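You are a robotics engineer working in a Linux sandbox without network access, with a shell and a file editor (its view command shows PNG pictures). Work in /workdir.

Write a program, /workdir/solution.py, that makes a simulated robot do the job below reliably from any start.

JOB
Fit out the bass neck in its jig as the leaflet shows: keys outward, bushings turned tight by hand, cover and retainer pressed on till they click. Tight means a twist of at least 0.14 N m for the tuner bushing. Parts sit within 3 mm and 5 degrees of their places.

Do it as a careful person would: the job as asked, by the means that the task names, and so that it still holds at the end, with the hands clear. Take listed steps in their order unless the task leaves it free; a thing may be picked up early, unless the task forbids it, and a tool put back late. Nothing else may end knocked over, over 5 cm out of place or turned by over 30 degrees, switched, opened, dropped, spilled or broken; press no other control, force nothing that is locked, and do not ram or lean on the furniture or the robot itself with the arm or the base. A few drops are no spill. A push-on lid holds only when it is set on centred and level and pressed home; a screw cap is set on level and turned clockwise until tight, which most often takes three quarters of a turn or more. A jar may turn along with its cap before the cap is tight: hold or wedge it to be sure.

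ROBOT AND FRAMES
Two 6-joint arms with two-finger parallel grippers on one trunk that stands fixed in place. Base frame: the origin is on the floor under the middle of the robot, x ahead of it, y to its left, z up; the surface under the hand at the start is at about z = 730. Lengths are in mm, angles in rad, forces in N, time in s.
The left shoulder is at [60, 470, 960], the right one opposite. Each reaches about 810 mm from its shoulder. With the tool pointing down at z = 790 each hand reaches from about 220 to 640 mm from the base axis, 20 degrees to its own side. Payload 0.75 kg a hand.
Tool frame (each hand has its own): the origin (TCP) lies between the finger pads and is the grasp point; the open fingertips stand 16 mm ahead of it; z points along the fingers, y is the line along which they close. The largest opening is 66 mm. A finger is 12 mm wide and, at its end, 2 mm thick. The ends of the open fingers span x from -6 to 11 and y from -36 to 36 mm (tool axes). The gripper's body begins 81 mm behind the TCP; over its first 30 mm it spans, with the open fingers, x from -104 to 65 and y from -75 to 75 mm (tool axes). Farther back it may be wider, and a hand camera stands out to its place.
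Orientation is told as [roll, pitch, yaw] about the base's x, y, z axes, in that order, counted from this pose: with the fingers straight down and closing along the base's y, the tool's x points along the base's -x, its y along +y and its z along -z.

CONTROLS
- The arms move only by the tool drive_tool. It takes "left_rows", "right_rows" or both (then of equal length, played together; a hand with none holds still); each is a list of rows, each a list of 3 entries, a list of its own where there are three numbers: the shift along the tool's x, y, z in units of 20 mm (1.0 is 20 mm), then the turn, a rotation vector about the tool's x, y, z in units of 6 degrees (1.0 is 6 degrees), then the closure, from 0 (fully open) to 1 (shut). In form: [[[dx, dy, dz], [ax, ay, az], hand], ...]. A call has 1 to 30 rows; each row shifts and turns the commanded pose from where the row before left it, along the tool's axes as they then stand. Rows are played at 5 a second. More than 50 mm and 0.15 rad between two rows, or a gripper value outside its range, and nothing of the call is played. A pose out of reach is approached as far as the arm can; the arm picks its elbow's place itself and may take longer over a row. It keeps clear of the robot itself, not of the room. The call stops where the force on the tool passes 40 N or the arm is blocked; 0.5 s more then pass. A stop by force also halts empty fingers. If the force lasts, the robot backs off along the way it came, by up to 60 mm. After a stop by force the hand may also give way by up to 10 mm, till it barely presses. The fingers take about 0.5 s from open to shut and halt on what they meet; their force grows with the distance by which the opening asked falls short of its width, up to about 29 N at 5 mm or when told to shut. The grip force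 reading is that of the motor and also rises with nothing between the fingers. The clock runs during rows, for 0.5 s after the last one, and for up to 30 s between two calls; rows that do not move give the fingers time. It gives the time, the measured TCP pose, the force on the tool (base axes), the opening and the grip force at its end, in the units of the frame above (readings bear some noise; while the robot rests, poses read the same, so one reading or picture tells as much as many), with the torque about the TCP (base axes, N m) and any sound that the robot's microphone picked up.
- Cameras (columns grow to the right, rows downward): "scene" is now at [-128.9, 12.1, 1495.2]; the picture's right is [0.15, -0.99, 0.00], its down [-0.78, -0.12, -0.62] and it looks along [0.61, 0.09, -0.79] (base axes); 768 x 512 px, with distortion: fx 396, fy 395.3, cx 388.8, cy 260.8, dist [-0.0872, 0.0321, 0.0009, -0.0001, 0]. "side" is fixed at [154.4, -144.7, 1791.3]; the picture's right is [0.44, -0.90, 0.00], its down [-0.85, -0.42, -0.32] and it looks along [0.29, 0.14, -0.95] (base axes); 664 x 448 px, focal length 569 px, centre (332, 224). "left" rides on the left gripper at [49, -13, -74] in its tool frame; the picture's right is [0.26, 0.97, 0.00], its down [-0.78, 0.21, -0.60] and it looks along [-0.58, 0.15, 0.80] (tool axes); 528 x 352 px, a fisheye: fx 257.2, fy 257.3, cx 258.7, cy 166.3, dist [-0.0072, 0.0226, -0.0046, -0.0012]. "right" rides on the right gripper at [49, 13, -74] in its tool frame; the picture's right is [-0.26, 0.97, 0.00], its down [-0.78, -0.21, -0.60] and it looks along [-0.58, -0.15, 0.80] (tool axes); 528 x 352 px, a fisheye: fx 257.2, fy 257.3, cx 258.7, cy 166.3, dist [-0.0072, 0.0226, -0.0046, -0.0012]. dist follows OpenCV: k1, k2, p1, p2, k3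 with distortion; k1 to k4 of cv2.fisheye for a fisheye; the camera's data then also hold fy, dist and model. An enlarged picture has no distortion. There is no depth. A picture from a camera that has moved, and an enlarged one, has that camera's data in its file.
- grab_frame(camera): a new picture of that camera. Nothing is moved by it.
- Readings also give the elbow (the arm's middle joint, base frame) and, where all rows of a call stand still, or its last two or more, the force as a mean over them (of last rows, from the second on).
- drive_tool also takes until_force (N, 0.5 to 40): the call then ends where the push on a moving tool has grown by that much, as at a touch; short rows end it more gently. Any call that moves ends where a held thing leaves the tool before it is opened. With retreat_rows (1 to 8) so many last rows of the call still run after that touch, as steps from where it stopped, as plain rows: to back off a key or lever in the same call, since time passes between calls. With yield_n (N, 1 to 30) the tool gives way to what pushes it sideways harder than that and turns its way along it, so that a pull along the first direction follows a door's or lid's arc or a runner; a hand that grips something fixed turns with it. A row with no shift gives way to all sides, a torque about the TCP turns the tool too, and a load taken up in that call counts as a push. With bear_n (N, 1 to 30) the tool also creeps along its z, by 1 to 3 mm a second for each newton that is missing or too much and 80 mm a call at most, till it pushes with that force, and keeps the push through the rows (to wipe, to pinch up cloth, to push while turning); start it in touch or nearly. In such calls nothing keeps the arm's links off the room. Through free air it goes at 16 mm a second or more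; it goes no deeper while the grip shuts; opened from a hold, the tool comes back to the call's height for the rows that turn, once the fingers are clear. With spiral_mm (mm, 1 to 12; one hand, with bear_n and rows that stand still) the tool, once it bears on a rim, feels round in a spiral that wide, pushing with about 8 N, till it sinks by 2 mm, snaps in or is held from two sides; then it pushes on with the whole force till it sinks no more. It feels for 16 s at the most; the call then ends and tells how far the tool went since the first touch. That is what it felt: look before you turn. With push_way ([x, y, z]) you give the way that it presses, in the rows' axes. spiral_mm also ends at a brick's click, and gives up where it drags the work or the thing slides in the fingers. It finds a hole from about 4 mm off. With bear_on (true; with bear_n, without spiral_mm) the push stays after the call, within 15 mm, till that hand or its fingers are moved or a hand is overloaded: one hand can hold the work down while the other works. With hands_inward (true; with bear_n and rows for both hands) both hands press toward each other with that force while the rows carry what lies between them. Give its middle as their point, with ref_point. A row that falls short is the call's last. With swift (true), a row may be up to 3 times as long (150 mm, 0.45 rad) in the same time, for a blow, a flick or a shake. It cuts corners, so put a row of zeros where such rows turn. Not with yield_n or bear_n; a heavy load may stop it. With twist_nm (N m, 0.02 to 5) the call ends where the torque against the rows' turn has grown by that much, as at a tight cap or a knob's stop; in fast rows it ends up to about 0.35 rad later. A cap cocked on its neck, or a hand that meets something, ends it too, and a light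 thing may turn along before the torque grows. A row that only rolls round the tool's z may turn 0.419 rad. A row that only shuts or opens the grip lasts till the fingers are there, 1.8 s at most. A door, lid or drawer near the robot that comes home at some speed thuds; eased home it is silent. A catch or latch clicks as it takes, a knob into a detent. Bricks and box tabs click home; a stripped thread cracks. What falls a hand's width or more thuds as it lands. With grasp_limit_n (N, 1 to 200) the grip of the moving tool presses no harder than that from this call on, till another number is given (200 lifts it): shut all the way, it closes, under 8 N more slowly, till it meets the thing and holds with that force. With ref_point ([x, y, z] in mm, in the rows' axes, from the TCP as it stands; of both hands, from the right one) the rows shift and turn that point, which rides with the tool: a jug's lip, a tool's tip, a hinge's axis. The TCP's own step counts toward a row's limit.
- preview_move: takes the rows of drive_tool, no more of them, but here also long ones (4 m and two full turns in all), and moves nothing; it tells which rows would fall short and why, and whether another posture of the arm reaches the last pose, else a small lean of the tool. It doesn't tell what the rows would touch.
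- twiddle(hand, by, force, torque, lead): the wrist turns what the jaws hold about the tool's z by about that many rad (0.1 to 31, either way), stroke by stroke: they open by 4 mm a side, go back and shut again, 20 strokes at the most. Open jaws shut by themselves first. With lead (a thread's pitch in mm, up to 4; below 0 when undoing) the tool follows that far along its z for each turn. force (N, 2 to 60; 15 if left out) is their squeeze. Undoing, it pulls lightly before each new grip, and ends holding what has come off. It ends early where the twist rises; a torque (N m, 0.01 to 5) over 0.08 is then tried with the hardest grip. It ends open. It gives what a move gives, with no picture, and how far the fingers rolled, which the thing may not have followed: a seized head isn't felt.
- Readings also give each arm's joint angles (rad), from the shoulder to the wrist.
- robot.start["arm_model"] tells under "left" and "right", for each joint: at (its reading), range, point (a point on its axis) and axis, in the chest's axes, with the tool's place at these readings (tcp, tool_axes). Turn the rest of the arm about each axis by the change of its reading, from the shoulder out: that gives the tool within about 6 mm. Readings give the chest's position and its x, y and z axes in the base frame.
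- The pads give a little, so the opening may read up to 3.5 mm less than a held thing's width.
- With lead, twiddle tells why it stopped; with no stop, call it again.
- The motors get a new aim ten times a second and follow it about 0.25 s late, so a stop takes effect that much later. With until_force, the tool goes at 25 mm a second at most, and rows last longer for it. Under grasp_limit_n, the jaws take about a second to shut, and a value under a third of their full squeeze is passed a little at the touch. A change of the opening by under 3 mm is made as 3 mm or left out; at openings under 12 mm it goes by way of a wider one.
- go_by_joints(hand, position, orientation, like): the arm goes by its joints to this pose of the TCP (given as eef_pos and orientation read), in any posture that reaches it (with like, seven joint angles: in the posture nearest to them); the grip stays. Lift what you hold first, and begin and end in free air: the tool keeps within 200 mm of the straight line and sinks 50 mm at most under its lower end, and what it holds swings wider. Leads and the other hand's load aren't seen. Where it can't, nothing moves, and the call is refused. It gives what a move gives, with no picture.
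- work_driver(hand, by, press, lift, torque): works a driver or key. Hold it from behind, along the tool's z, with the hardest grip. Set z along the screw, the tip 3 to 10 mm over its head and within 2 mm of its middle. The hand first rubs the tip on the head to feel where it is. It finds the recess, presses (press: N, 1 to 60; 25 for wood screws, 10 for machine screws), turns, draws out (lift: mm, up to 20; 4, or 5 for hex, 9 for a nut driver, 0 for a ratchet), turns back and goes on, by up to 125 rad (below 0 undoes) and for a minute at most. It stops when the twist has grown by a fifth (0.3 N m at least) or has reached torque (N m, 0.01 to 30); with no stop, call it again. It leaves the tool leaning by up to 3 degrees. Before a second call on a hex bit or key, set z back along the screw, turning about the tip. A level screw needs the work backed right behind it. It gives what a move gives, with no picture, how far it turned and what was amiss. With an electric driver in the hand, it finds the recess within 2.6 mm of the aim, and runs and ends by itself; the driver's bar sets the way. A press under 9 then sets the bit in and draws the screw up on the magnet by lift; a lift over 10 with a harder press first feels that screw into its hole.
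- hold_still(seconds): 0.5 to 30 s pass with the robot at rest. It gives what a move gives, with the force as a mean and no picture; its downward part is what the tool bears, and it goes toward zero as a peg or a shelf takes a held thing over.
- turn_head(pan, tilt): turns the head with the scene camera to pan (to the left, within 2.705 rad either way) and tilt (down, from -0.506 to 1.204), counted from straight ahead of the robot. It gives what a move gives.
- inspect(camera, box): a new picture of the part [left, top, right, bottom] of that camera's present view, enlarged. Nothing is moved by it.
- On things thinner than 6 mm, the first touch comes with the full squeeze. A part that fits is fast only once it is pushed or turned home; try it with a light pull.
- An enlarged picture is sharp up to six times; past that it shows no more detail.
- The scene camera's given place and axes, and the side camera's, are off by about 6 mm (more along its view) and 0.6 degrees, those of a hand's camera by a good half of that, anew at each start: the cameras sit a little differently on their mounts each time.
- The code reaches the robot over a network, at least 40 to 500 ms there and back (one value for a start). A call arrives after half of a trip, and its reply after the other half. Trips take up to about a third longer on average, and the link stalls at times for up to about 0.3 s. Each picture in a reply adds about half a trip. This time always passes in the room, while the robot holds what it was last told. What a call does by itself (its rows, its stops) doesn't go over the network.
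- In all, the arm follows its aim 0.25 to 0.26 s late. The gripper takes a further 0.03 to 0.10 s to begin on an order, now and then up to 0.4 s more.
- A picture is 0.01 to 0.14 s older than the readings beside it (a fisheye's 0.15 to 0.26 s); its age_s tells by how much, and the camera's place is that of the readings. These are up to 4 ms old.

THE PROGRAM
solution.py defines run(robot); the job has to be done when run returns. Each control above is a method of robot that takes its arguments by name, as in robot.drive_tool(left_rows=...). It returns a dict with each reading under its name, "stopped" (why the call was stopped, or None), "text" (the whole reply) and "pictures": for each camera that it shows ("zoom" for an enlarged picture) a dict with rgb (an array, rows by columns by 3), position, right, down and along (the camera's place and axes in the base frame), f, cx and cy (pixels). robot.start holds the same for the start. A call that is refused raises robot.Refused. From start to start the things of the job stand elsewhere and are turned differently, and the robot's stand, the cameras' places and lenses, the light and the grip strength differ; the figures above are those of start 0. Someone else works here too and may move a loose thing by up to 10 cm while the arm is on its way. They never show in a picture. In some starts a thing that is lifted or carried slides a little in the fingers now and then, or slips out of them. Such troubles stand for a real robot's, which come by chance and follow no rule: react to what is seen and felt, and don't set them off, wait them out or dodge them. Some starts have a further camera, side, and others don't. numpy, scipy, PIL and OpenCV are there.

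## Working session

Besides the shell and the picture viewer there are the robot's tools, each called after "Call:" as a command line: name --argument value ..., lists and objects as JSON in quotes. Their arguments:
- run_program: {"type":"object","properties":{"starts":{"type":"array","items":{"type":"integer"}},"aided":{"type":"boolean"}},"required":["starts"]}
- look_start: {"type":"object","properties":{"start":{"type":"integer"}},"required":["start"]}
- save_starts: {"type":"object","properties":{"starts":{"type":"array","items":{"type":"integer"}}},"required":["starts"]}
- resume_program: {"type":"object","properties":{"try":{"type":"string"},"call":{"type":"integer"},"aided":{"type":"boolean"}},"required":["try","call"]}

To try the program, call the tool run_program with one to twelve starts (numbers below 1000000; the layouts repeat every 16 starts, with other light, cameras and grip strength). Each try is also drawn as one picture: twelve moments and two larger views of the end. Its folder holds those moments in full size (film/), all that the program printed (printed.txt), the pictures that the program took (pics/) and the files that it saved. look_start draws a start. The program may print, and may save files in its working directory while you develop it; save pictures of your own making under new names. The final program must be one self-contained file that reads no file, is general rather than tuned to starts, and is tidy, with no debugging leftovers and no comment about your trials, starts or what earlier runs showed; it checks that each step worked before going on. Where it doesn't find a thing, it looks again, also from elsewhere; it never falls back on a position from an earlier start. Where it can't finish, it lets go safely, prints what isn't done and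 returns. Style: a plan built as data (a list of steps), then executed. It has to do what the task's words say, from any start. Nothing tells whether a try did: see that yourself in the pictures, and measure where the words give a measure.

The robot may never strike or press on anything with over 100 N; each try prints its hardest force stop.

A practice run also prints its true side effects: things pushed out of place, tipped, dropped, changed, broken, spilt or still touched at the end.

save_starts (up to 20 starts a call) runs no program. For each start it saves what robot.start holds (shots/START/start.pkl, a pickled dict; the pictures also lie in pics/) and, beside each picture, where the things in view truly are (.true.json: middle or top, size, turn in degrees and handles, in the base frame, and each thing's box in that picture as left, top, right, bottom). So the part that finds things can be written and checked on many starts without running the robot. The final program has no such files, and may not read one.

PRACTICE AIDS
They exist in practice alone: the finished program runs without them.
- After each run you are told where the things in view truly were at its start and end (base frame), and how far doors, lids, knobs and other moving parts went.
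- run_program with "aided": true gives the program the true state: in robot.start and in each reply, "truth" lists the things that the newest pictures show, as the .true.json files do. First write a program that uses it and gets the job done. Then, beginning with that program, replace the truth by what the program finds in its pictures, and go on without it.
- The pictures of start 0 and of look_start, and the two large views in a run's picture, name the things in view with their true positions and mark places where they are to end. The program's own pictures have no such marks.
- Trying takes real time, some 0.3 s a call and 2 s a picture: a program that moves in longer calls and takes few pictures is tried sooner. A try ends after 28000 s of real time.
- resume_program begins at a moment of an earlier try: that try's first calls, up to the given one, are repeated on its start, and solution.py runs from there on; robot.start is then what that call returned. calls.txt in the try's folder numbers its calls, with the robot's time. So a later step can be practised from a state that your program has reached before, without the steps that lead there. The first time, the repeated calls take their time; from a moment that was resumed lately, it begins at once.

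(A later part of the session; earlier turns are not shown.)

```bash
cd /workdir; cat src/d_kin.py src/e_parts.py src/f_belief.py src/g_arm.py
```

```text
# ---------------------------------------------------------------- kinematics

SIDE = {"left": -1, "right": 1}
DOWN = np.diag([-1.0, 1.0, -1.0])
UPPER_ARM, FOREARM, HAND = np.array([59.55, 0, 300.0]), 300.0, 199.7
JOINT_LOW = np.array([-3.054, -1.815, 0.035, -3.054, -1.833, -3.054])
JOINT_HIGH = np.array([3.054, 1.222, 3.107, 3.054, 2.199, 3.054])


def shoulder(hand):
    return np.array([60.0, -470.0 * SIDE[hand], 960.0])


def chain(hand, q):
    """The tool's pose at these joint angles, with each joint's axis and a point on it."""
    s, base = SIDE[hand], shoulder(hand)
    R0 = rz(s * q[0])
    R1 = R0 @ ry(q[1])
    R2 = R1 @ ry(q[2])
    R3 = R2 @ rz(s * q[3])
    R5 = R3 @ ry(q[4]) @ rz(s * q[5])
    elbow = base + R1 @ UPPER_ARM
    wrist = elbow + R2[:, 2] * FOREARM
    axes = np.array([s * Z, R0[:, 1], R0[:, 1], s * R2[:, 2], R3[:, 1], s * R5[:, 2]])
    return pose(R5, wrist + R5[:, 2] * HAND), axes, np.array([base, base, elbow, wrist, wrist, wrist])


def joints_for(hand, T):
    """The joint angles for tool poses, elbow up, and how far each wrist is from the shoulder."""
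    s, R = SIDE[hand], T[..., :3, :3]
    w = T[..., :3, 3] - R[..., 2] * HAND - shoulder(hand)
    turn, out = np.arctan2(w[..., 1], w[..., 0]), np.hypot(w[..., 0], w[..., 1])
    stretch, upper, crook = np.hypot(out, w[..., 2]), length(UPPER_ARM), np.arctan2(UPPER_ARM[0], UPPER_ARM[2])
    bend = np.arccos(np.clip((stretch ** 2 - upper ** 2 - FOREARM ** 2) / (2 * upper * FOREARM), -1, 1))
    slope = np.arctan2(out, w[..., 2]) + np.arctan2(upper * np.sin(bend), FOREARM + upper * np.cos(bend))
    c, d, e, f = (v[..., None] for v in (np.cos(turn), np.sin(turn), np.cos(slope), np.sin(slope)))
    radial, second = c * R[..., 0, :] + d * R[..., 1, :], c * R[..., 1, :] - d * R[..., 0, :]
    first, third = e * radial - f * R[..., 2, :], f * radial + e * R[..., 2, :]
    return np.stack([s * turn, slope - bend - crook, bend + crook, s * np.arctan2(second[..., 2], first[..., 2]),
                     np.arccos(np.clip(third[..., 2], -1, 1)), s * np.arctan2(third[..., 1], -third[..., 0])], -1), stretch


def jacobian(hand, q, point):
    _, axes, origins = chain(hand, q)
    return np.vstack([np.cross(axes, point - origins).T, axes.T])


def mount(hand):
    """The hand camera's nominal pose in the tool frame."""
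    s = SIDE[hand]
    along = unit(np.array([-0.5767, -0.154 * s, 0.8023]))
    right = unit(np.cross(Z, along) * -1)
    return pose(np.c_[right, np.cross(along, right), along], (49, 13 * s, -74))


def tool_reading(reply, hand):
    roll, pitch, yaw = reply[hand + "_orientation"]
    return pose(rz(yaw) @ ry(pitch) @ rx(roll) @ DOWN, reply[hand + "_eef_pos"])


def tool_at(point, yaw=0.0, tilt=0.0):
    """The fingers point down, tipped by tilt toward the heading yaw."""
    return pose(rz(yaw) @ ry(-tilt) @ DOWN, point)
# --------------------------------------------------------------------- parts
# The kit's frame has its origin on the mat under the middle of the neck as it is delivered,
# y along the neck toward its heel and x toward the jig.

TABLE_Z = -10.0
MAT = (-64.0, 457.0, -488.0, 348.0)
JIG_X, POCKET_Z, PLATE_Z, NECK_Z = 145.85, 12.0, 16.3, 27.0
HEAD_Z, SLOT_Z, BOARD_Z, NECK_BALANCE = 15.2, 21.7, 27.0, 22.0
FACE_Z = NECK_Z + HEAD_Z
HOLES = [(23.0, -200.3), (23.0, -252.3), (23.0, -304.3), (-23.0, -238.3), (-23.0, -290.3)]
NUT_Y, COVER_Y, RETAINER_XY = -123.0, -162.2, (-13.0, -200.3)
POST_TOP, WASHER_Z, TUBE_Z, HEX_Z, TAB_Z, PIN_Z = 51.5, 2.0, 10.5, 16.8, 9.4, 10.5
WASHER_PEGS = [(72.0, 6.0 + 56 * k) for k in range(5)]
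BUSHING_PEGS = [(64.0, -392.2), (108.0, -448.2), (152.0, -392.2), (196.0, -448.2), (240.0, -392.2)]
NUT_TRAY, COVER_FRAME, RETAINER_BLOCK = (-8.0, -392.2), (-16.0, -448.2), (42.0, -448.2)
UNSEEN = (0, 0, 0)


def around(centre, half_x, half_y, radius=0.0):
    return rectangle(centre[0] - half_x, centre[0] + half_x, centre[1] - half_y, centre[1] + half_y, radius)


def hexagon(across):
    a = np.arange(6) * np.pi / 3
    return across / np.sqrt(3) * np.c_[np.cos(a), np.sin(a)]


def kit_shape():
    """The mat with its holders, the jig and the leaflet."""
    shape = Shape(2.5)
    shape.prism(rectangle(-120, 700, -1000, 900), TABLE_Z - 40, TABLE_Z, UNSEEN).prism(rectangle(*MAT), TABLE_Z, 0, UNSEEN)
    shape.prism(rectangle(JIG_X - 37.6, JIG_X + 37.6, -188, 325, 6), 0, POCKET_Z, (0, 0, 0.4))
    shape.prism(rectangle(JIG_X - 45.9, JIG_X + 45.9, -330.2, -178.3, 6), 0, PLATE_Z, (0, 0, 1), 1)
    for x, y in HOLES:
        shape.mark(around((JIG_X + x, y - np.sign(x) * 2.5), 13.35, 15.85), PLATE_Z, bright=-1)
    shape.prism(rectangle(JIG_X - 32, JIG_X + 32, 270.3, 314.9), POCKET_Z, NECK_Z, (0.5, 0.5, 1))
    wall = np.array([[31.2, POCKET_Z], [38.1, POCKET_Z], [38.1, 40.4], [34.5, 40.4], [31.2, 36.4]])
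    for s, ends in ((1, (312.2, 273.2)), (-1, (273.2, 312.2))):
        shape.loft(*[np.c_[JIG_X + s * wall[:, 0], np.full(5, y), wall[:, 1]] for y in ends])
    shape.prism(around(NUT_TRAY, 28.4, 8.95, 2), 0, 4.4, (0, 0, 1), 1)
    shape.prism(around(COVER_FRAME, 7, 13.5, 1), 0, 9.3, UNSEEN)
    shape.prism(around(RETAINER_BLOCK, 6.95, 6.95, 2), 0, 9.3, (0, 0, 1), 1)
    for x, y in BUSHING_PEGS:
        shape.prism(circle(4.1, x, y, 12), 0, 7.9, (0, 0.5, 1), 1)
    for x, y in WASHER_PEGS:
        shape.prism(circle(7.2, x, y, 12), 0, 8, UNSEEN).prism(circle(5.05, x, y, 12), 8, 11.2, (0, 0, 1), 1)
    shape.loft(ring(rectangle(270, 400, -385, -5), 0), ring(rectangle(330, 400, -385, -5), 255), UNSEEN)
    return shape.done()


def neck_half_width(y):
    return 22.4 + 8.0 * (y + 119.9) / 449.2


def neck_shape():
    shape = Shape(2.5)
    tip = rounded([[-41.7, -310.5], [41.7, -331], [41.7, -179], [-41.7, -205.3]], 6)[:10]
    outline = np.vstack([tip, [[41.7, -179], [22.6, -145.3], [-22.6, -145.3], [-41.7, -205.3]]])
    shape.prism(outline, 0, HEAD_Z, (0, 0, 1))
    for x, y in HOLES:
        shape.mark(circle(7.33, x, y), HEAD_Z, bright=-1)
    shape.mark(circle(2.3, *RETAINER_XY, 12), HEAD_Z, bright=-1).mark(around((0, COVER_Y), 3.8, 9.35), HEAD_Z, bright=-1)
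    shape.loft(ring(rectangle(-22.6, 22.6, -145.3, -126.1), HEAD_Z), ring(rectangle(-22.5, 22.5, -129, -126.1), 25), UNSEEN)
    shape.prism(rectangle(-22.5, 22.5, -145.3, -119.9), 0, HEAD_Z, UNSEEN)
    shape.prism(rectangle(-22.5, 22.5, -126.1, -119.9), HEAD_Z, SLOT_Z, UNSEEN)
    shape.prism(np.array([[-22.3, -119.9], [22.3, -119.9], [30.3, 329.3], [-30.3, 329.3]]), 0, BOARD_Z, (0, 0, 0.4))
    for y in -120.1 + 635.4 * (1 - 2 ** (-np.arange(1, 22) / 12)):
        w = neck_half_width(y) - 1.5
        for s in (1, -1):
            shape.line((-w, y + 1.05 * s, BOARD_Z + 0.7), (w, y + 1.05 * s, BOARD_Z + 0.7), Z, Z, weight=0.4, bright=-s)
    return shape.done()


def tuner_shape():
    """Its origin is under the post; the key points along x."""
    def shaft(radius, x0, x1):
        return [np.c_[np.full(12, x), circle(radius, -11.4, 9, 12)] for x in (x0, x1)]

    key = np.array([[31.8, -6.6], [47, -15.1], [55.5, -12.1], [55.5, 12.1], [47, 15.1], [31.8, 6.6]]) - (0, 11.4)
    shape = Shape(1.5)
    shape.prism(circle(12.9, n=32), 0, 15, (0.3, 0.3, 1)).prism(rectangle(-12.8, 12.8, -17.9, -5.2, 2.5), 0, 15, (0.3, 0.3, 1))
    shape.prism(circle(6.8), 15, 18.7, (0.3, 0, 0.5)).prism(circle(4.6), 18.7, 40, (0, 1, 0))
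    shape.prism(circle(3.6), 40, 47, UNSEEN).prism(circle(4.7), 47, 50.5, (0, 1, 0.5))
    shape.loft(ring(circle(4.7), 50.5), ring(circle(3.6), POST_TOP), (0, 0, 1))
    shape.loft(*shaft(4.2, 12, 16.7), (0, 0.5, 0.3)).loft(*shaft(2.5, 16.7, 33), (0, 0.5, 0))
    return shape.prism(rounded(key, 3), 6.5, 11.4, (0.2, 0, 1)).done()


def washer_shape():
    shape = Shape(1.0).prism(circle(10.75, n=32), 0, WASHER_Z, (0.5, 0, 1))
    return shape.mark(circle(6.0), WASHER_Z, 0.5).done()


def bushing_shape():
    shape = Shape(1.0).prism(circle(5.9), 0, TUBE_Z, (0.5, 0.5, 0)).prism(hexagon(18.9), TUBE_Z, HEX_Z, (0.5, 0.3, 1))
    shape.prism(circle(9.3), HEX_Z, 17.4, (0, 0, 1))
    return shape.mark(circle(5.0), 17.4).mark(circle(5.0), 0, face=-Z).done()


def nut_shape():
    return Shape(1.0).prism(around((0, 0), 22.65, 2.5), 0, 9, (0.5, 0.5, 1)).done()


def cover_shape():
    """Its wide end points along y."""
    def outline(grown):
        return rounded([[-5.45 - grown, -15 - grown], [5.45 + grown, -15 - grown],
                        [10.3 + grown, 15 + grown], [-10.3 - grown, 15 + grown]], 1.8 + grown)

    shape = Shape(1.0).prism(around((0, 0), 3.5, 9), 0, TAB_Z, (0.5, 0.5, 0))
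    shape.prism(outline(0.7), TAB_Z, 11.7, (1, 0, 0.3))
    return shape.loft(ring(outline(0.7), 11.7), ring(outline(0), 12.4), (0, 0, 0.7)).done()


def retainer_shape():
    shape = Shape(1.0).prism(circle(2.0, n=12), 0, PIN_Z, (0.5, 1, 0)).prism(circle(8.0), PIN_Z, 17.7, (1, 1, 0.5))
    return shape.loft(ring(circle(8.0), 17.7), ring(circle(7.1), 18.6), (0, 0, 1)).done()


def finger_shape(side):
    """One finger in the tool's frame, with the hand shut."""
    def section(x0, x1, y0, y1, z):
        return ring(rectangle(x0, x1, *sorted((side * y0, side * y1))), z)

    shape = Shape(1.5).loft(section(-21.7, 19.3, 5.5, 27, -40), section(-1.5, 8.9, 0, 0.7, 16), (0, 1, 1))
    return shape.loft(section(-29, 27, 7, 30, -81), section(-29, 27, 5.5, 27, -40), UNSEEN).done()


def palm_shape():
    """The gripper's body and its camera in the tool's frame, with some room round them."""
    shape = Shape(12).prism(rectangle(-108, 69, -79, 79), -200, -77)
    return shape.prism(rectangle(30, 72, -36, 36), -77, -63).done()


SHAPES = {"kit": kit_shape(), "neck": neck_shape(), "tuner": tuner_shape(), "washer": washer_shape(),
          "bushing": bushing_shape(), "nut": nut_shape(), "cover": cover_shape(), "retainer": retainer_shape(),
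          "finger": finger_shape(1), "thumb": finger_shape(-1), "palm": palm_shape()}
# -------------------------------------------------------------------- belief


class Belief:
    """Poses and errors, six numbers each, that are estimated together by a Kalman filter."""

    def __init__(self):
        self.values, self.slots, self.cov = {}, {}, np.zeros((0, 0))

    def __getitem__(self, key):
        return self.values[key]

    def set(self, key, value, cov):
        if key not in self.slots:
            self.slots[key] = slice(len(self.cov), len(self.cov) + 6)
            self.cov = np.pad(self.cov, (0, 6))
        self.values[key] = np.array(value, float)
        self.fade(key, 0.0, cov)

    def fade(self, key, kept, cov):
        """Keep only a share of what is known about an entry, and add new doubt."""
        slot = self.slots[key]
        self.cov[slot] *= kept
        self.cov[:, slot] *= kept
        self.cov[slot, slot] += cov

    def matrix(self, slopes):
        H = np.zeros((6, len(self.cov)))
        for key, slope in slopes.items():
            H[:, self.slots[key]] = slope
        return H

    def doubt(self, slopes):
        """The covariance of a twist that depends on the entries by these slopes."""
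        H = self.matrix(slopes)
        return H @ self.cov @ H.T

    def learn(self, slopes, information, drive):
        H = self.matrix(slopes)
        gain = self.cov @ H.T @ np.linalg.inv(np.eye(6) + information @ H @ self.cov @ H.T)
        change = gain @ drive
        self.cov = self.cov - gain @ information @ H @ self.cov
        self.cov = (self.cov + self.cov.T) / 2
        for key, slot in self.slots.items():
            value = self.values[key]
            self.values[key] = nudged(value, change[slot]) if value.ndim == 2 else value + change[slot]
# ---------------------------------------------------------------------- arms

STIFFNESS = np.array([205.0, 205.0, 205.0, 150.0, 150.0, 150.0]) * 1000
OPENING, REACH = 66.0, 597.0
LOCAL_DOUBT = spread(0.25, 0.25, 0.08, 0.08)


class Trouble(Exception):
    """A step did not go as planned."""


def droop(hand, q):
    """How far the aim has to lead each joint to hold it, and how much more to move it."""
    T, axes, origins = chain(hand, q)
    weight = np.zeros(6)
    for mass, centre, n in ((0.8, origins[1:3].mean(0), 2), (0.9, origins[2:4].mean(0), 3),
                            (0.9, apply(T, (-8, 0, -115)), 6)):
        weight[:n] += (np.cross(centre - origins[:n], (0, 0, -9.81e-3 * mass)) * axes[:n]).sum(1)
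    sag = np.array([0, -3, 0, 0, 0, 0]) - np.array([0, 2.65, 1.5, 6, 6, 0]) * weight
    friction = np.array([2.2, 10 + 1.2 * abs(weight[1]), 4.5, 2.5, 2.5, 2.5])
    return sag / 1000, friction / 1000


class Arm:
    """One arm. Poses are true ones in the kit's frame; aim is the robot's commanded pose."""

    def __init__(self, robot, hand, belief):
        self.robot, self.hand, self.belief = robot, hand, belief
        self.aim = tool_reading(robot.start, hand)
        self.q = joints_for(hand, self.aim)[0]
        self.trim = np.zeros(6)
        self.load = np.zeros(6)
        self.closure = self.phase = 0.0
        self.held = None
        self.parked = self.synced = False
        belief.set((hand, "joints"), np.zeros(6), np.diag([0.018, 0.008, 0.008, 0.055, 0.05, 0.05]) ** 2)
        belief.set((hand, "mount"), mount(hand), spread(3.5, 3.5, 0.45, 0.45))
        belief.set((hand, "local"), np.zeros(6), LOCAL_DOUBT)
        self.read(robot.start)

    def read(self, reply):
        before, self.reply = self.q, reply
        self.q = joints_for(self.hand, tool_reading(reply, self.hand))[0]
        self.width = reply[self.hand + "_gripper_width"]
        self.force = np.array(reply.get(self.hand + "_mean force", reply[self.hand + "_ft_force"]))
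        self.moment = np.array(reply[self.hand + "_moment"])
        kept = np.exp(-length(self.q - before) / 0.8)
        self.trim *= kept
        self.belief.values[self.hand, "local"] *= kept
        self.belief.fade((self.hand, "local"), kept, (1 - kept ** 2) * LOCAL_DOUBT)

    def stand(self, base):
        """Take a rough pose of the robot's base, to be refined by the hand's camera."""
        A = carry(apply(base, shoulder(self.hand)), base[:3, 3])
        self.belief.set((self.hand, "base"), base, A @ spread(7, 3, 0.15, 0.5) @ A.T)

    @property
    def base(self):
        return self.belief[self.hand, "base"]

    def place_of(self, q):
        T = self.base @ chain(self.hand, q + self.belief[self.hand, "joints"])[0]
        return nudged(T, self.belief[self.hand, "local"])

    @property
    def tool(self):
        return self.place_of(self.q)

    def joints(self, T):
        """The joint readings at which the tool is truly at T."""
        q, stretch = joints_for(self.hand, inv(self.base) @ nudged(T, -self.belief[self.hand, "local"]))
        if stretch > REACH + 8:
            raise Trouble("a place is out of reach")
        return q - self.belief[self.hand, "joints"]

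    def strain(self, T):
        """How awkward these tool poses are for the arm: 0 for easy, inf for out of reach."""
        q, stretch = joints_for(self.hand, inv(self.base) @ T)
        q = q - self.belief[self.hand, "joints"]
        slack = np.minimum(np.minimum(q - JOINT_LOW, JOINT_HIGH - q).min(-1), q[..., 4] - 0.15)
        cost = (np.maximum(0, stretch - 560) / 40) ** 2 + (np.maximum(0, 0.5 - slack) / 0.4) ** 2 + 0.05 * q[..., 3] ** 2
        return np.where((stretch < REACH - 2) & (slack > 0.15), cost + 0.01 * q[..., 5] ** 2, np.inf)

    def slopes(self, point):
        """How the tool's twist about a point depends on the entries of the belief."""
        base, hand = self.base, self.hand
        by_joints = jacobian(hand, self.q + self.belief[hand, "joints"], apply(inv(base), point))
        return {(hand, "base"): carry(base[:3, 3], point), (hand, "joints"): both(base[:3, :3]) @ by_joints,
                (hand, "local"): carry(self.tool[:3, 3], point)}

    def lead(self, q, way, wrench=0.0):
        """The aim that takes the joints to q from the given sides, exerting a wrench at the tool."""
        sag, friction = droop(self.hand, q)
        J = both(self.base[:3, :3]) @ jacobian(self.hand, q, chain(self.hand, q)[0][:3, 3])
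        return chain(self.hand, q + sag + way * friction + self.trim + J.T @ (self.load + wrench) / STIFFNESS)[0]

    def rows_to(self, aims):
        rows = []
        for aim in aims:
            step = inv(self.aim) @ aim
            shift, turn = step[:3, 3], rotvec(step[:3, :3])
            n = int(max(length(shift) / 49, length(turn) / 0.148)) + 1
            rows += [[(rot(-turn * k / n) @ shift / n / 20).tolist(), (turn / n / (6 * DEG)).tolist(), self.closure]
                     for k in range(n)]
            self.aim = aim
        return rows

    def play(self, aims, **options):
        """Play the rows through these aims; True if a stop that was asked for ended them."""
        rows = self.rows_to(aims)
        for k in range(0, len(rows), 30):
            self.read(self.robot.drive_tool(**{self.hand + "_rows": rows[k:k + 30]}, **options))
            if self.reply["stopped"]:
                self.aim, self.synced = tool_reading(self.reply, self.hand), False
                if "asked" not in self.reply["stopped"]:
                    raise Trouble(f"the {self.hand} arm {self.reply['stopped']}")
                return True
        return False

    def follow(self, path, wrench=0.0, width=None, **options):
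        """Go through these joint angles, one a row, and ease the joints; first set the fingers to a width."""
        ways = np.clip(np.diff([self.q, *path], axis=0) / 0.001, -1, 1)
        aims = [self.lead(q, way, wrench) for q, way in zip(path, ways)]
        if width is not None:
            self.closure = float(np.clip(1 - width / OPENING, 0, 1))
            aims.insert(0, self.aim)
        return self.play(aims + [aims[-1], self.lead(path[-1], 0.0, wrench)], **options)

    def line(self, T, step, start=None):
        """The joint angles along a straight move, with so many millimetres to a row."""
        start = self.tool if start is None else start
        twist = gap(start, T)
        n = int(max(length(twist[:3]) / step, length(twist[3:]) / min(0.12, step / 150))) + 1
        return [self.joints(nudged(start, k / n * twist)) for k in range(1, n + 1)]

    def raised(self, T, height):
        """The joint angles for T lifted by a height, drawn in where the arm is too short for that."""
        T = shifted(T, height * Z)
        out = apply(T, -HAND * Z) - apply(self.base, shoulder(self.hand))
        return self.joints(shifted(T, -unit(out) * max(0.0, length(out) - REACH) * (height > 0)))

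    def paced(self, corners, step):
        """Joint angles, one a row, along a way through these, with a gentle start and end."""
        dense = np.vstack([np.linspace(a, b, 8, endpoint=False) for a, b in zip(corners, corners[1:])] + [corners[-1]])
        poses = [chain(self.hand, q)[0] for q in dense]
        rows = np.cumsum([0] + [max(length(twist[:3]) / step, length(twist[3:]) / min(0.135, step / 200)) + 1e-6
                                for twist in map(gap, poses, poses[1:])])
        counts = np.arange(1, int(rows[-1]) + 4)
        marks = np.cumsum(np.minimum(2.6, np.minimum(counts, counts[::-1])))
        return np.array([np.interp(marks / marks[-1] * rows[-1], rows, angles) for angles in dense.T]).T

    def move(self, T, step=15.0, **options):
        """Go straight to T, aiming a little past it in height because the joints stop short."""
        past = np.clip((T[2, 3] - self.tool[2, 3]) / 8, -1.0, 1.0)
        self.follow(self.line(shifted(T, past * Z), step), **options)

    def settle(self, T, tolerance=0.7, tries=5, point=(0, 0, 0)):
        """Get a point of the tool to its place at T, by short runs from above that unstick the joints."""
        q = self.joints(T)
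        inward = unit((apply(self.base, shoulder(self.hand)) - T[:3, 3]) * (1, 1, 0))
        back = self.joints(shifted(T, 5 * inward + 4 * np.cross(Z, inward) + 8 * Z))
        for n in range(tries + 1):
            miss = apply(T, point) - apply(self.tool, point)
            if n == tries or (length(miss * (1, 1, 0.5)) < tolerance and length(gap(self.tool, T)[3:]) < 0.02):
                return length(miss[:2])
            self.follow([back + (q - back) * share for share in (0, 0.35, 0.7, 1)])
            self.trim += np.clip(q - self.q, -0.01, 0.01) / (n + 1.7)

    def stir(self, T, radius, wrench):
        """Spiral out from T and back in the level plane while exerting a wrench."""
        self.phase += 2.4
        shares = (0.4, 0.6, 0.8, 1, 1, 1, 0.8, 0.6, 0.4, 0.2, 0)
        self.follow([self.joints(shifted(T, radius * share * rz(self.phase + 1.3 * k) @ X))
                     for k, share in enumerate(shares)], wrench)

    def wiggle(self, T, radius, wrench):
        """Go to and fro across T in the level plane, on ever new lines, while exerting a wrench."""
        self.phase += 0.7
        tips = [radius * rz(self.phase + 2.75 * k) @ X for k in range(7)] + [np.zeros(3)]
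        self.follow([self.joints(shifted(T, tip)) for tip in np.repeat(tips, 2, 0)], wrench)

    def grip(self, width, force=200):
        """Open or close the fingers where the arm stands."""
        self.closure = float(np.clip(1 - width / OPENING, 0, 1))
        self.play([self.aim] * (3 if width else 5), grasp_limit_n=force)

    def jump(self, T):
        """Go by the joints to T, which also makes the commanded pose known exactly."""
        aim = self.lead(self.joints(T), 0.0)
        angles = Rotation.from_matrix(aim[:3, :3] @ DOWN).as_euler("xyz")
        self.read(self.robot.go_by_joints(hand=self.hand, position=aim[:3, 3].tolist(), orientation=angles.tolist()))
        self.aim, self.synced = aim, True
```

```bash
cd /workdir; cat src/h_cell.py src/i_plan.py
```

```text
# ------------------------------------------------------------ the workplace

PARKING = {"left": tool_at((300, 600, 950), 0.3), "right": tool_at((300, -640, 950), -0.3)}


def fingers_at(width):
    """Each finger's shape with its pose in the tool's frame."""
    return [(SHAPES["finger"], at(0, width / 2, 0)), (SHAPES["thumb"], at(0, -width / 2, 0))]


def hand_at(width):
    return fingers_at(width) + [(SHAPES["palm"], np.eye(4))]


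def room_between(one, T, two, U, cap):
    """About how far apart two shapes are at these poses, if less than cap."""
    if length(apply(T, one.middle) - apply(U, two.middle)) > one.radius + two.radius + cap:
        return cap
    relative = inv(U) @ T
    cap = two.clearance(apply(relative, one.corners), cap).min()
    return one.clearance(apply(inv(relative), two.corners), cap).min()


class Thing:
    """Something whose pose the belief holds: in the kit's frame, or in that of the hand that has it."""

    def __init__(self, kind, belief, T, cov):
        self.kind, self.shape, self.belief = kind, SHAPES[kind], belief
        self.fitted = False
        self.put(T, cov)

    def put(self, T, cov, holder=None):
        self.holder = holder
        self.belief.set(self, T, cov)

    @property
    def T(self):
        return self.holder.tool @ self.belief[self] if self.holder else self.belief[self]

    @property
    def centre(self):
        return apply(self.T, self.shape.middle)


class Cell:
    """The robot with what it knows of the kit."""

    def __init__(self, robot):
        self.robot, self.belief = robot, Belief()
        self.arms = {hand: Arm(robot, hand, self.belief) for hand in SIDE}
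        self.kit = Thing("kit", self.belief, np.eye(4), spread(0.03, 0.03, 0.01, 0.01))
        self.things = [self.kit]

    def room(self, tool, width, own=None, carried=False, cap=25.0):
        """How near a hand comes to anything but its own part, which it may be carrying."""
        movers = hand_at(width) + ([(own.shape, self.belief[own])] if carried else [])
        for thing in self.things:
            if thing is not own:
                T = thing.T
                for shape, place in movers:
                    cap = room_between(shape, tool @ place, thing.shape, T, cap)
        return cap

    def travel(self, arm, T, step=45.0):
        """Take a hand to T by the lowest way that is clear, after the other has made room."""
        for other in self.arms.values():
            if other is not arm and not other.parked:
                self.park(other)
        self.cross(arm, T, step)
        arm.parked = False

    def park(self, arm):
        self.cross(arm, arm.base @ PARKING[arm.hand], 45.0)
        arm.jump(arm.base @ PARKING[arm.hand])
        arm.parked = True

    def cross(self, arm, T, step=45.0):
        def room(tool):
            return self.room(tool, arm.width, arm.held, bool(arm.held))

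        ends = [arm.tool, T]
        least = [room(end) - 1.0 for end in ends]
        rises = [next((h for h in range(0, 60, 8) if room(shifted(end, h * Z)) > 14), 60) for end in ends]
        near = length(gap(*ends) * (1, 1, 0, 100, 100, 100)) < 8
        best = (-np.inf, None)
        for level in (-50, 70, 100, 140, 200, 280, 360):
            tops = [arm.raised(end, max(rise * (not near), level - end[2, 3])) for end, rise in zip(ends, rises)]
            corners = [arm.q, *tops, arm.joints(T)]
            spare = np.inf
            for tool in map(arm.place_of, arm.paced(corners, 20.0)):
                need = min([20.0] + [start + 0.15 * length(tool[:3, 3] - end[:3, 3]) for start, end in zip(least, ends)])
                spare = min(spare, room(tool) - need)
            best = max(best, (spare, corners), key=lambda way: way[0])
            if spare >= 0:
                break
        arm.follow(arm.paced(best[1], step))
        if not arm.synced:
            arm.jump(T)

    def vantage(self, arm, target, distance=60.0, lowest=0.0):
        """A clear pose from which a hand's camera looks down on a point."""
        out = target - apply(arm.base, shoulder(arm.hand))
        poses = np.array([tool_at(target, np.arctan2(out[1], out[0]) + swing * DEG, tilt * DEG) @ at(20, 0, -far)
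                          for swing in range(-90, 91, 30) for tilt in range(-20, 51, 10) for far in (distance, distance + 40)])
        eyes = (poses @ mount(arm.hand))[:, :3, 3] - target
        costs = arm.strain(poses) + 6 * (1 - unit(eyes)[:, 2]) + np.linalg.norm(eyes, axis=1) / 40
        for k in np.argsort(costs)[:np.isfinite(costs).sum()]:
            if self.room(shifted(poses[k], -lowest * Z), OPENING) > 18:
                return poses[k]
        return None

    def hand_view(self, arm, target=None, size=220):
        """A picture from a hand's camera, enlarged round a target if one is given."""
        if target is None:
            reply = self.robot.grab_frame(camera=arm.hand)
        else:
            whole = View(self.robot.start["pictures"][arm.hand])
            whole.T = arm.tool @ self.belief[arm.hand, "mount"]
            middle = np.clip(whole.project(target), size / 2, whole.size - size / 2)
            box = np.r_[middle - size / 2, middle + size / 2].round().astype(int)
            reply = self.robot.inspect(camera=arm.hand, box=box.tolist())
        return self.placed(View(next(iter(reply["pictures"].values()))), arm)

    def placed(self, view, arm):
        nominal = chain(arm.hand, arm.q)[0] @ mount(arm.hand)
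        view.arm, view.turn = arm, pose(nominal[:3, :3].T @ view.T[:3, :3])
        self.aim_view(view)
        return view

    def aim_view(self, view):
        """Give a hand's picture its best known pose and blank out the fingers."""
        arm = view.arm
        view.T = arm.tool @ self.belief[arm.hand, "mount"] @ view.turn
        view.blind[:] = 0
        for shape, place in fingers_at(arm.width):
            for _, _, corners in shape.solids:
                local = apply(inv(view.T) @ arm.tool @ place, corners)
                local[:, 2] = np.maximum(local[:, 2], 5)
                outline = cv2.convexHull(np.clip(view.pixels(local), -3000, 3000).astype(np.int32))
                cv2.fillConvexPoly(view.blind, outline, 1)
        view.blind = cv2.dilate(view.blind, np.ones((7, 7)))

    def seen_slopes(self, view, thing):
        """How the place at which a view shows a thing depends on the entries of the belief."""
        arm, point = view.arm, thing.T[:3, 3]
        slopes = {thing: both(thing.holder.tool[:3, :3]) if thing.holder else np.eye(6),
                  (arm.hand, "mount"): -carry(view.eye, point) @ both(arm.tool[:3, :3])}
        for mover, sign in ((arm, -1), (thing.holder, 1)):
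            for key, slope in (mover.slopes(point) if mover else {}).items():
                slopes[key] = slopes.get(key, 0) + sign * slope
        return slopes

    def measure(self, view, thing, least=0.4, slide=None):
        """Look for a thing where it is expected, or as far off as it may have slid, and learn from it."""
        slopes, prior = self.seen_slopes(view, thing), thing.T
        cov = self.belief.doubt(slopes) + spread(0.03, 0.03, 0.01, 0.01)
        others = [(other.shape, other.T) for other in self.things if other is not thing]
        fit = match(view, thing.shape, prior, cov, others)
        if slide is not None and fit.score < 0.85:
            wider = cov + slopes[thing] @ slide @ slopes[thing].T
            other = match(view, thing.shape, prior, wider, others)
            if other.score > max(least, fit.score + 0.05):
                fit, cov = other, wider
                self.belief.fade(thing, 1.0, slide)
        fit.found = fit.score > least and fit.span > 120
        if fit.found:
            drive = (fit.information + np.linalg.inv(3 * cov)) @ gap(prior, fit.T)
            self.belief.learn(slopes, fit.information, drive)
            self.aim_view(view)
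        return fit

    def look(self, arm, target, part=None, slide=None, size=220):
        """Take a picture toward a point and get the bearings from it; True if it shows the part."""
        view = self.hand_view(arm, target, size)
        for thing in self.things:
            near = thing.kind == "tuner" and thing.fitted and length((thing.T[:3, 3] - target)[:2]) < 20
            if (near or thing.kind in ("kit", "neck")) and thing is not part:
                self.measure(view, thing, 0.55)
        return part is not None and self.measure(view, part, slide=slide).found

    def measure_fingers(self, arm):
        """Learn from the open fingers how the camera sits on the hand."""
        shape = Shape(1.5)
        for finger, place in fingers_at(arm.width):
            for _, _, corners in finger.solids[:1]:
                shape.loft(*np.split(apply(place, corners), 2), (0, 1, 1))
        shape.done()
        view = self.hand_view(arm, apply(arm.tool, (2, 0, 0)), 264)
        view.T, view.blind[:] = self.belief[arm.hand, "mount"] @ view.turn, 0
        slopes = {(arm.hand, "mount"): -carry(view.eye, np.zeros(3))}
        cov = self.belief.doubt(slopes)
        fit = max((refine(view, shape, at(*shift), np.eye(4), cov, blurs=(8.0, 4.0, 2.0, 1.0))
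                   for shift in itertools.product((-3.5, 0, 3.5), repeat=3)), key=lambda fit: fit.score)
        self.belief.learn(slopes, fit.information, (fit.information + np.linalg.inv(cov)) @ gap(np.eye(4), fit.T))
        return fit
# ------------------------------------------------------------------ regrasping

TIP = np.array([3.7, 0.0, 16.0])
TURNS = np.arange(24) * 15 * DEG


def across(turns):
    return [np.array([np.cos(a), np.sin(a), 0.0]) for a in turns]


class Pinch:
    """Two faces to hold a part by: their middle, the line across them, and how far the tips pass."""

    def __init__(self, point, axis, width, depth, cost=0.0, corner=False):
        self.point, self.axis, self.width = np.array(point, float), axis, width
        self.depth, self.cost, self.corner = depth, cost, corner

    def turned(self, S):
        return Pinch(apply(S, self.point), apply(S, self.axis), self.width, self.depth, self.cost, self.corner)

    def tools(self):
        """The tool poses, in the part's frame, that make this pinch."""
        first = unit(np.cross(self.axis, np.cross(self.axis, Z if abs(self.axis[2]) < 0.9 else X)))
        for angle in np.arange(72) * 5 * DEG:
            z = rot(angle * self.axis) @ first
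            R = np.c_[np.cross(self.axis, z), self.axis, z]
            if self.corner:
                down = R.T @ Z * np.sign(z[2])
                contact = TIP + 4.6 * X * np.clip(down[0] / 0.2, -1, 1) - self.depth * down
            else:
                contact = TIP - self.depth * Z
            yield pose(R, self.point - R @ contact)


def resting(shape, up):
    """The pose of a shape that rests on the plane z = 0 with this direction of its own upward."""
    up = unit(np.array(up, float))
    R = rot(unit(np.cross(up, Z) + 1e-9 * X) * angle_between(up, Z))
    return pose(R, -(R @ shape.middle) * (1, 1, 0) - Z * (shape.corners @ up).min())


class Kind:
    """How parts of one kind rest and can be held. They look the same after 1/folds of a turn,
    and may be let fall by drop."""

    def __init__(self, name, ups, pinches, folds=1, drop=0.0):
        self.shape, self.pinches, self.folds, self.drop = SHAPES[name], pinches, folds, drop
        self.rests = [at(0, 0, 0, turn) @ resting(self.shape, up) for up in ups
                      for turn in (TURNS[:len(TURNS) // folds] if abs(up[2]) == 1 else TURNS)]

    def grips(self):
        """All tool poses round the part at which only the pads touch it, with their pinches."""
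        grips = [(G, pinch) for pinch in self.pinches for G in pinch.tools()
                 if all(room_between(shape, G @ place, self.shape, np.eye(4), 1.0) > 0
                        for shape, place in hand_at(pinch.width + 1.5 + 30 * abs(pinch.axis[2])))]
        turns = [at(0, 0, 0, 2 * np.pi * k / self.folds) for k in range(self.folds)]
        return (np.array([S @ G for S in turns for G, _ in grips]),
                [pinch.turned(S) for S in turns for _, pinch in grips])


KINDS = {
    "neck": Kind("neck", [], [Pinch((0, NECK_BALANCE, 17), side * ry(roll * DEG) @ X, 50.8, 8, abs(roll) / 5)
                              for side in (1, -1) for roll in (0, 4, 8, -4, -8)]),
    "tuner": Kind("tuner", [Z], [Pinch((0, 0, 33), axis, 9.2, 8) for axis in across(TURNS)]),
    "washer": Kind("washer", [Z], [Pinch((0, 0, 1), Y, 21.5, 3.5, 0, True), Pinch((0, 0, 1), Y, 21.5, 0.8, 0.5, True)], 24, 3.5),
    "bushing": Kind("bushing", [Z, -Z], [Pinch((0, 0, 13.6), Y, 18.9, 2.0, 0, True)], 6),
    "nut": Kind("nut", [Z, -Z, Y, -Y], [Pinch((0, 0, 7), Y, 5, 1.5, 0, True), Pinch((0, 0, 5.5), X, 45.3, 3, 0.3)], 2),
    "cover": Kind("cover", [Z, -Z], [Pinch((0, 0, 10.7), axis, 31.4, 2.5, 0, True) for axis in (Y, -Y)]),
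    "retainer": Kind("retainer", [Z, -Z], [Pinch((0, 0, 14.2), Y, 16, 3.5)], 24),
}
PALM_CORNERS = np.vstack([np.c_[corners, np.ones(8)] for _, _, corners in SHAPES["palm"].solids])


def tip_corners(width):
    return np.array([[x, y, TIP[2]] for x in (-1.5, 8.9) for y in (-width / 2, width / 2)])


class Carry:
    """One hand takes a part by a grip and sets it down at a pose."""

    def __init__(self, arm, grip, pinch, goal, final):
        self.arm, self.grip, self.pinch, self.goal, self.final = arm, grip, pinch, goal, final


class Planner:
    """Finds the cheapest chain of carries that brings a part to one of its goals."""

    def __init__(self, cell, part):
        self.cell, self.part, self.kind = cell, part, KINDS[part.kind]
        self.grips, self.pinches = self.kind.grips
        self.arms = list(cell.arms.values())
        self.extra = np.array([pinch.cost for pinch in self.pinches])
        self.tips = np.array([apply(G, tip_corners(pinch.width)) for G, pinch in zip(self.grips, self.pinches)])

    def heights(self, points, floor):
        """How far points are above a level floor, or with none given, from whatever stands there."""
        if floor is not None:
            return points[..., 2] - floor
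        flat = points.reshape(-1, 3)
        return np.min([thing.shape.clearance(apply(inv(thing.T), flat), 0.0) for thing in self.cell.things
                       if thing is not self.part and length(thing.centre - flat[0]) < thing.shape.radius + 70],
                      0).reshape(points.shape[:2])

    def costs(self, T, floor=None):
        """For each hand and grip, how awkward it is to take the part at T, and to leave it there."""
        slant = np.arccos(np.clip(-self.grips[:, :3, 2] @ T[2, :3], -1, 1))
        low = (T[2] @ self.grips @ PALM_CORNERS.T).min(1)
        upright = np.flatnonzero((slant < 62 * DEG) & (low > TABLE_Z))
        costs = np.full((2, 2, len(self.grips)), np.inf, np.float32)
        if len(upright):
            tools, tips = T @ self.grips[upright], apply(T, self.tips[upright])
            plain = [1 + (slant[upright] / (40 * DEG)) ** 2 + arm.strain(tools) + self.extra[upright] for arm in self.arms]
            for table, rise in zip(costs, (0.0, self.kind.drop)):
                table[:, upright] = np.where(self.heights(tips + rise * Z, floor).min(1) > -0.3, plain, np.inf)
        return costs.reshape(2, -1)

    def crowding(self, T, index, drop):
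        """The cost of what stands near a grip on the part at T."""
        index %= len(self.grips)
        tool, width = T @ self.grips[index], self.pinches[index].width
        if min(self.cell.room(shifted(tool, drop * Z), opening, self.part, cap=1.0) for opening in (width, width + 6)) < -0.4:
            return np.inf
        room = self.cell.room(shifted(tool, 8 * Z), width + 10, self.part, cap=7.0)
        return np.inf if room < 1 else (1 - room / 7) ** 2 * 2

    def spots(self):
        """Level places with room for the part where it may be set down on its way."""
        found = []
        for x, z in ((JIG_X, POCKET_Z), (66.0, 0.0), (0.0, 0.0)):
            for y in np.arange(-300.0, 101.0, 40.0):
                points = np.vstack([ring(circle(r, x, y, 16), z + h) for r in (1.0, 12.0, 24.0) for h in (8.0, 25.0)])
                around_it = min(thing.shape.clearance(apply(inv(thing.T), points), 8.0).min()
                                for thing in self.cell.things if thing is not self.part)
                if around_it > 6 and (z == 0 or y > -140):
                    found.append(at(x, y, z))
        return found

    def plan(self, goals, barred=()):
        """The first carry of the best chain."""
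        part, count = self.part, len(self.grips)
        places = [part.T, *goals]
        table = [self.costs(T) for T in places]
        for index in barred:
            table[0][0, index] = np.inf
        chain = self.search(places, np.array(table), len(goals), 1)
        if chain is None:
            for spot, rest in itertools.product(self.spots(), self.kind.rests):
                places.append(spot @ rest)
                table.append(self.costs(places[-1], spot[2, 3]))
            chain = self.search(places, np.array(table), len(goals), 5)
        if chain is None:
            raise Trouble(f"no way is seen to carry the {part.kind}")
        (_, taken), (place, left) = chain[:2]
        grip = self.grips[taken % count]
        carry = Carry(self.arms[taken // count], grip, self.pinches[taken % count],
                      places[place] @ self.grips[left % count] @ inv(grip), place <= len(goals))
        carry.index, carry.count = taken, len(chain) // 2
        return carry

    def search(self, places, table, goals, most):
        """The (place, grip) pairs of the cheapest chain of carries; what stands around is checked as needed."""
        take, leave = table.transpose(1, 0, 2)
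        alike, checked = np.arange(take.shape[1]).reshape(2, self.kind.folds, -1), set()
        for _ in range(400):
            to_go = [np.where((np.arange(len(places)) - 1) % len(places) < goals, 0, np.inf)]
            held = []
            while not (held and np.isfinite(to_go[-1][0])):
                ends = np.flatnonzero(np.isfinite(to_go[-1]))
                if len(held) == most or not len(ends):
                    return None
                best = (leave[ends] + to_go[-1][ends, None]).min(0)[alike].min(1, keepdims=True)
                held.append(np.broadcast_to(best, alike.shape).ravel())
                useful = np.flatnonzero(np.isfinite(held[-1]))
                to_go.append((take[:, useful] + held[-1][useful]).min(1, initial=np.inf))
            chain, place = [], 0
            for holding, rest in zip(held[::-1], to_go[-2::-1]):
                grip = np.argmin(take[place] + holding)
                hand, _, k = np.unravel_index(grip, alike.shape)
                same = alike[hand, :, k]
                end, fold = divmod(np.argmin(leave[:, same] + rest[:, None]), len(same))
                chain += [(place, grip), (end, same[fold])]
                place = end
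            fresh = {(k % 2, *pair) for k, pair in enumerate(chain)} - checked
            if not fresh:
                return chain
            for leaving, place, grip in fresh:
                (take, leave)[leaving][place, grip] += self.crowding(places[place], grip, self.kind.drop * leaving)
            checked |= fresh
        return None
```

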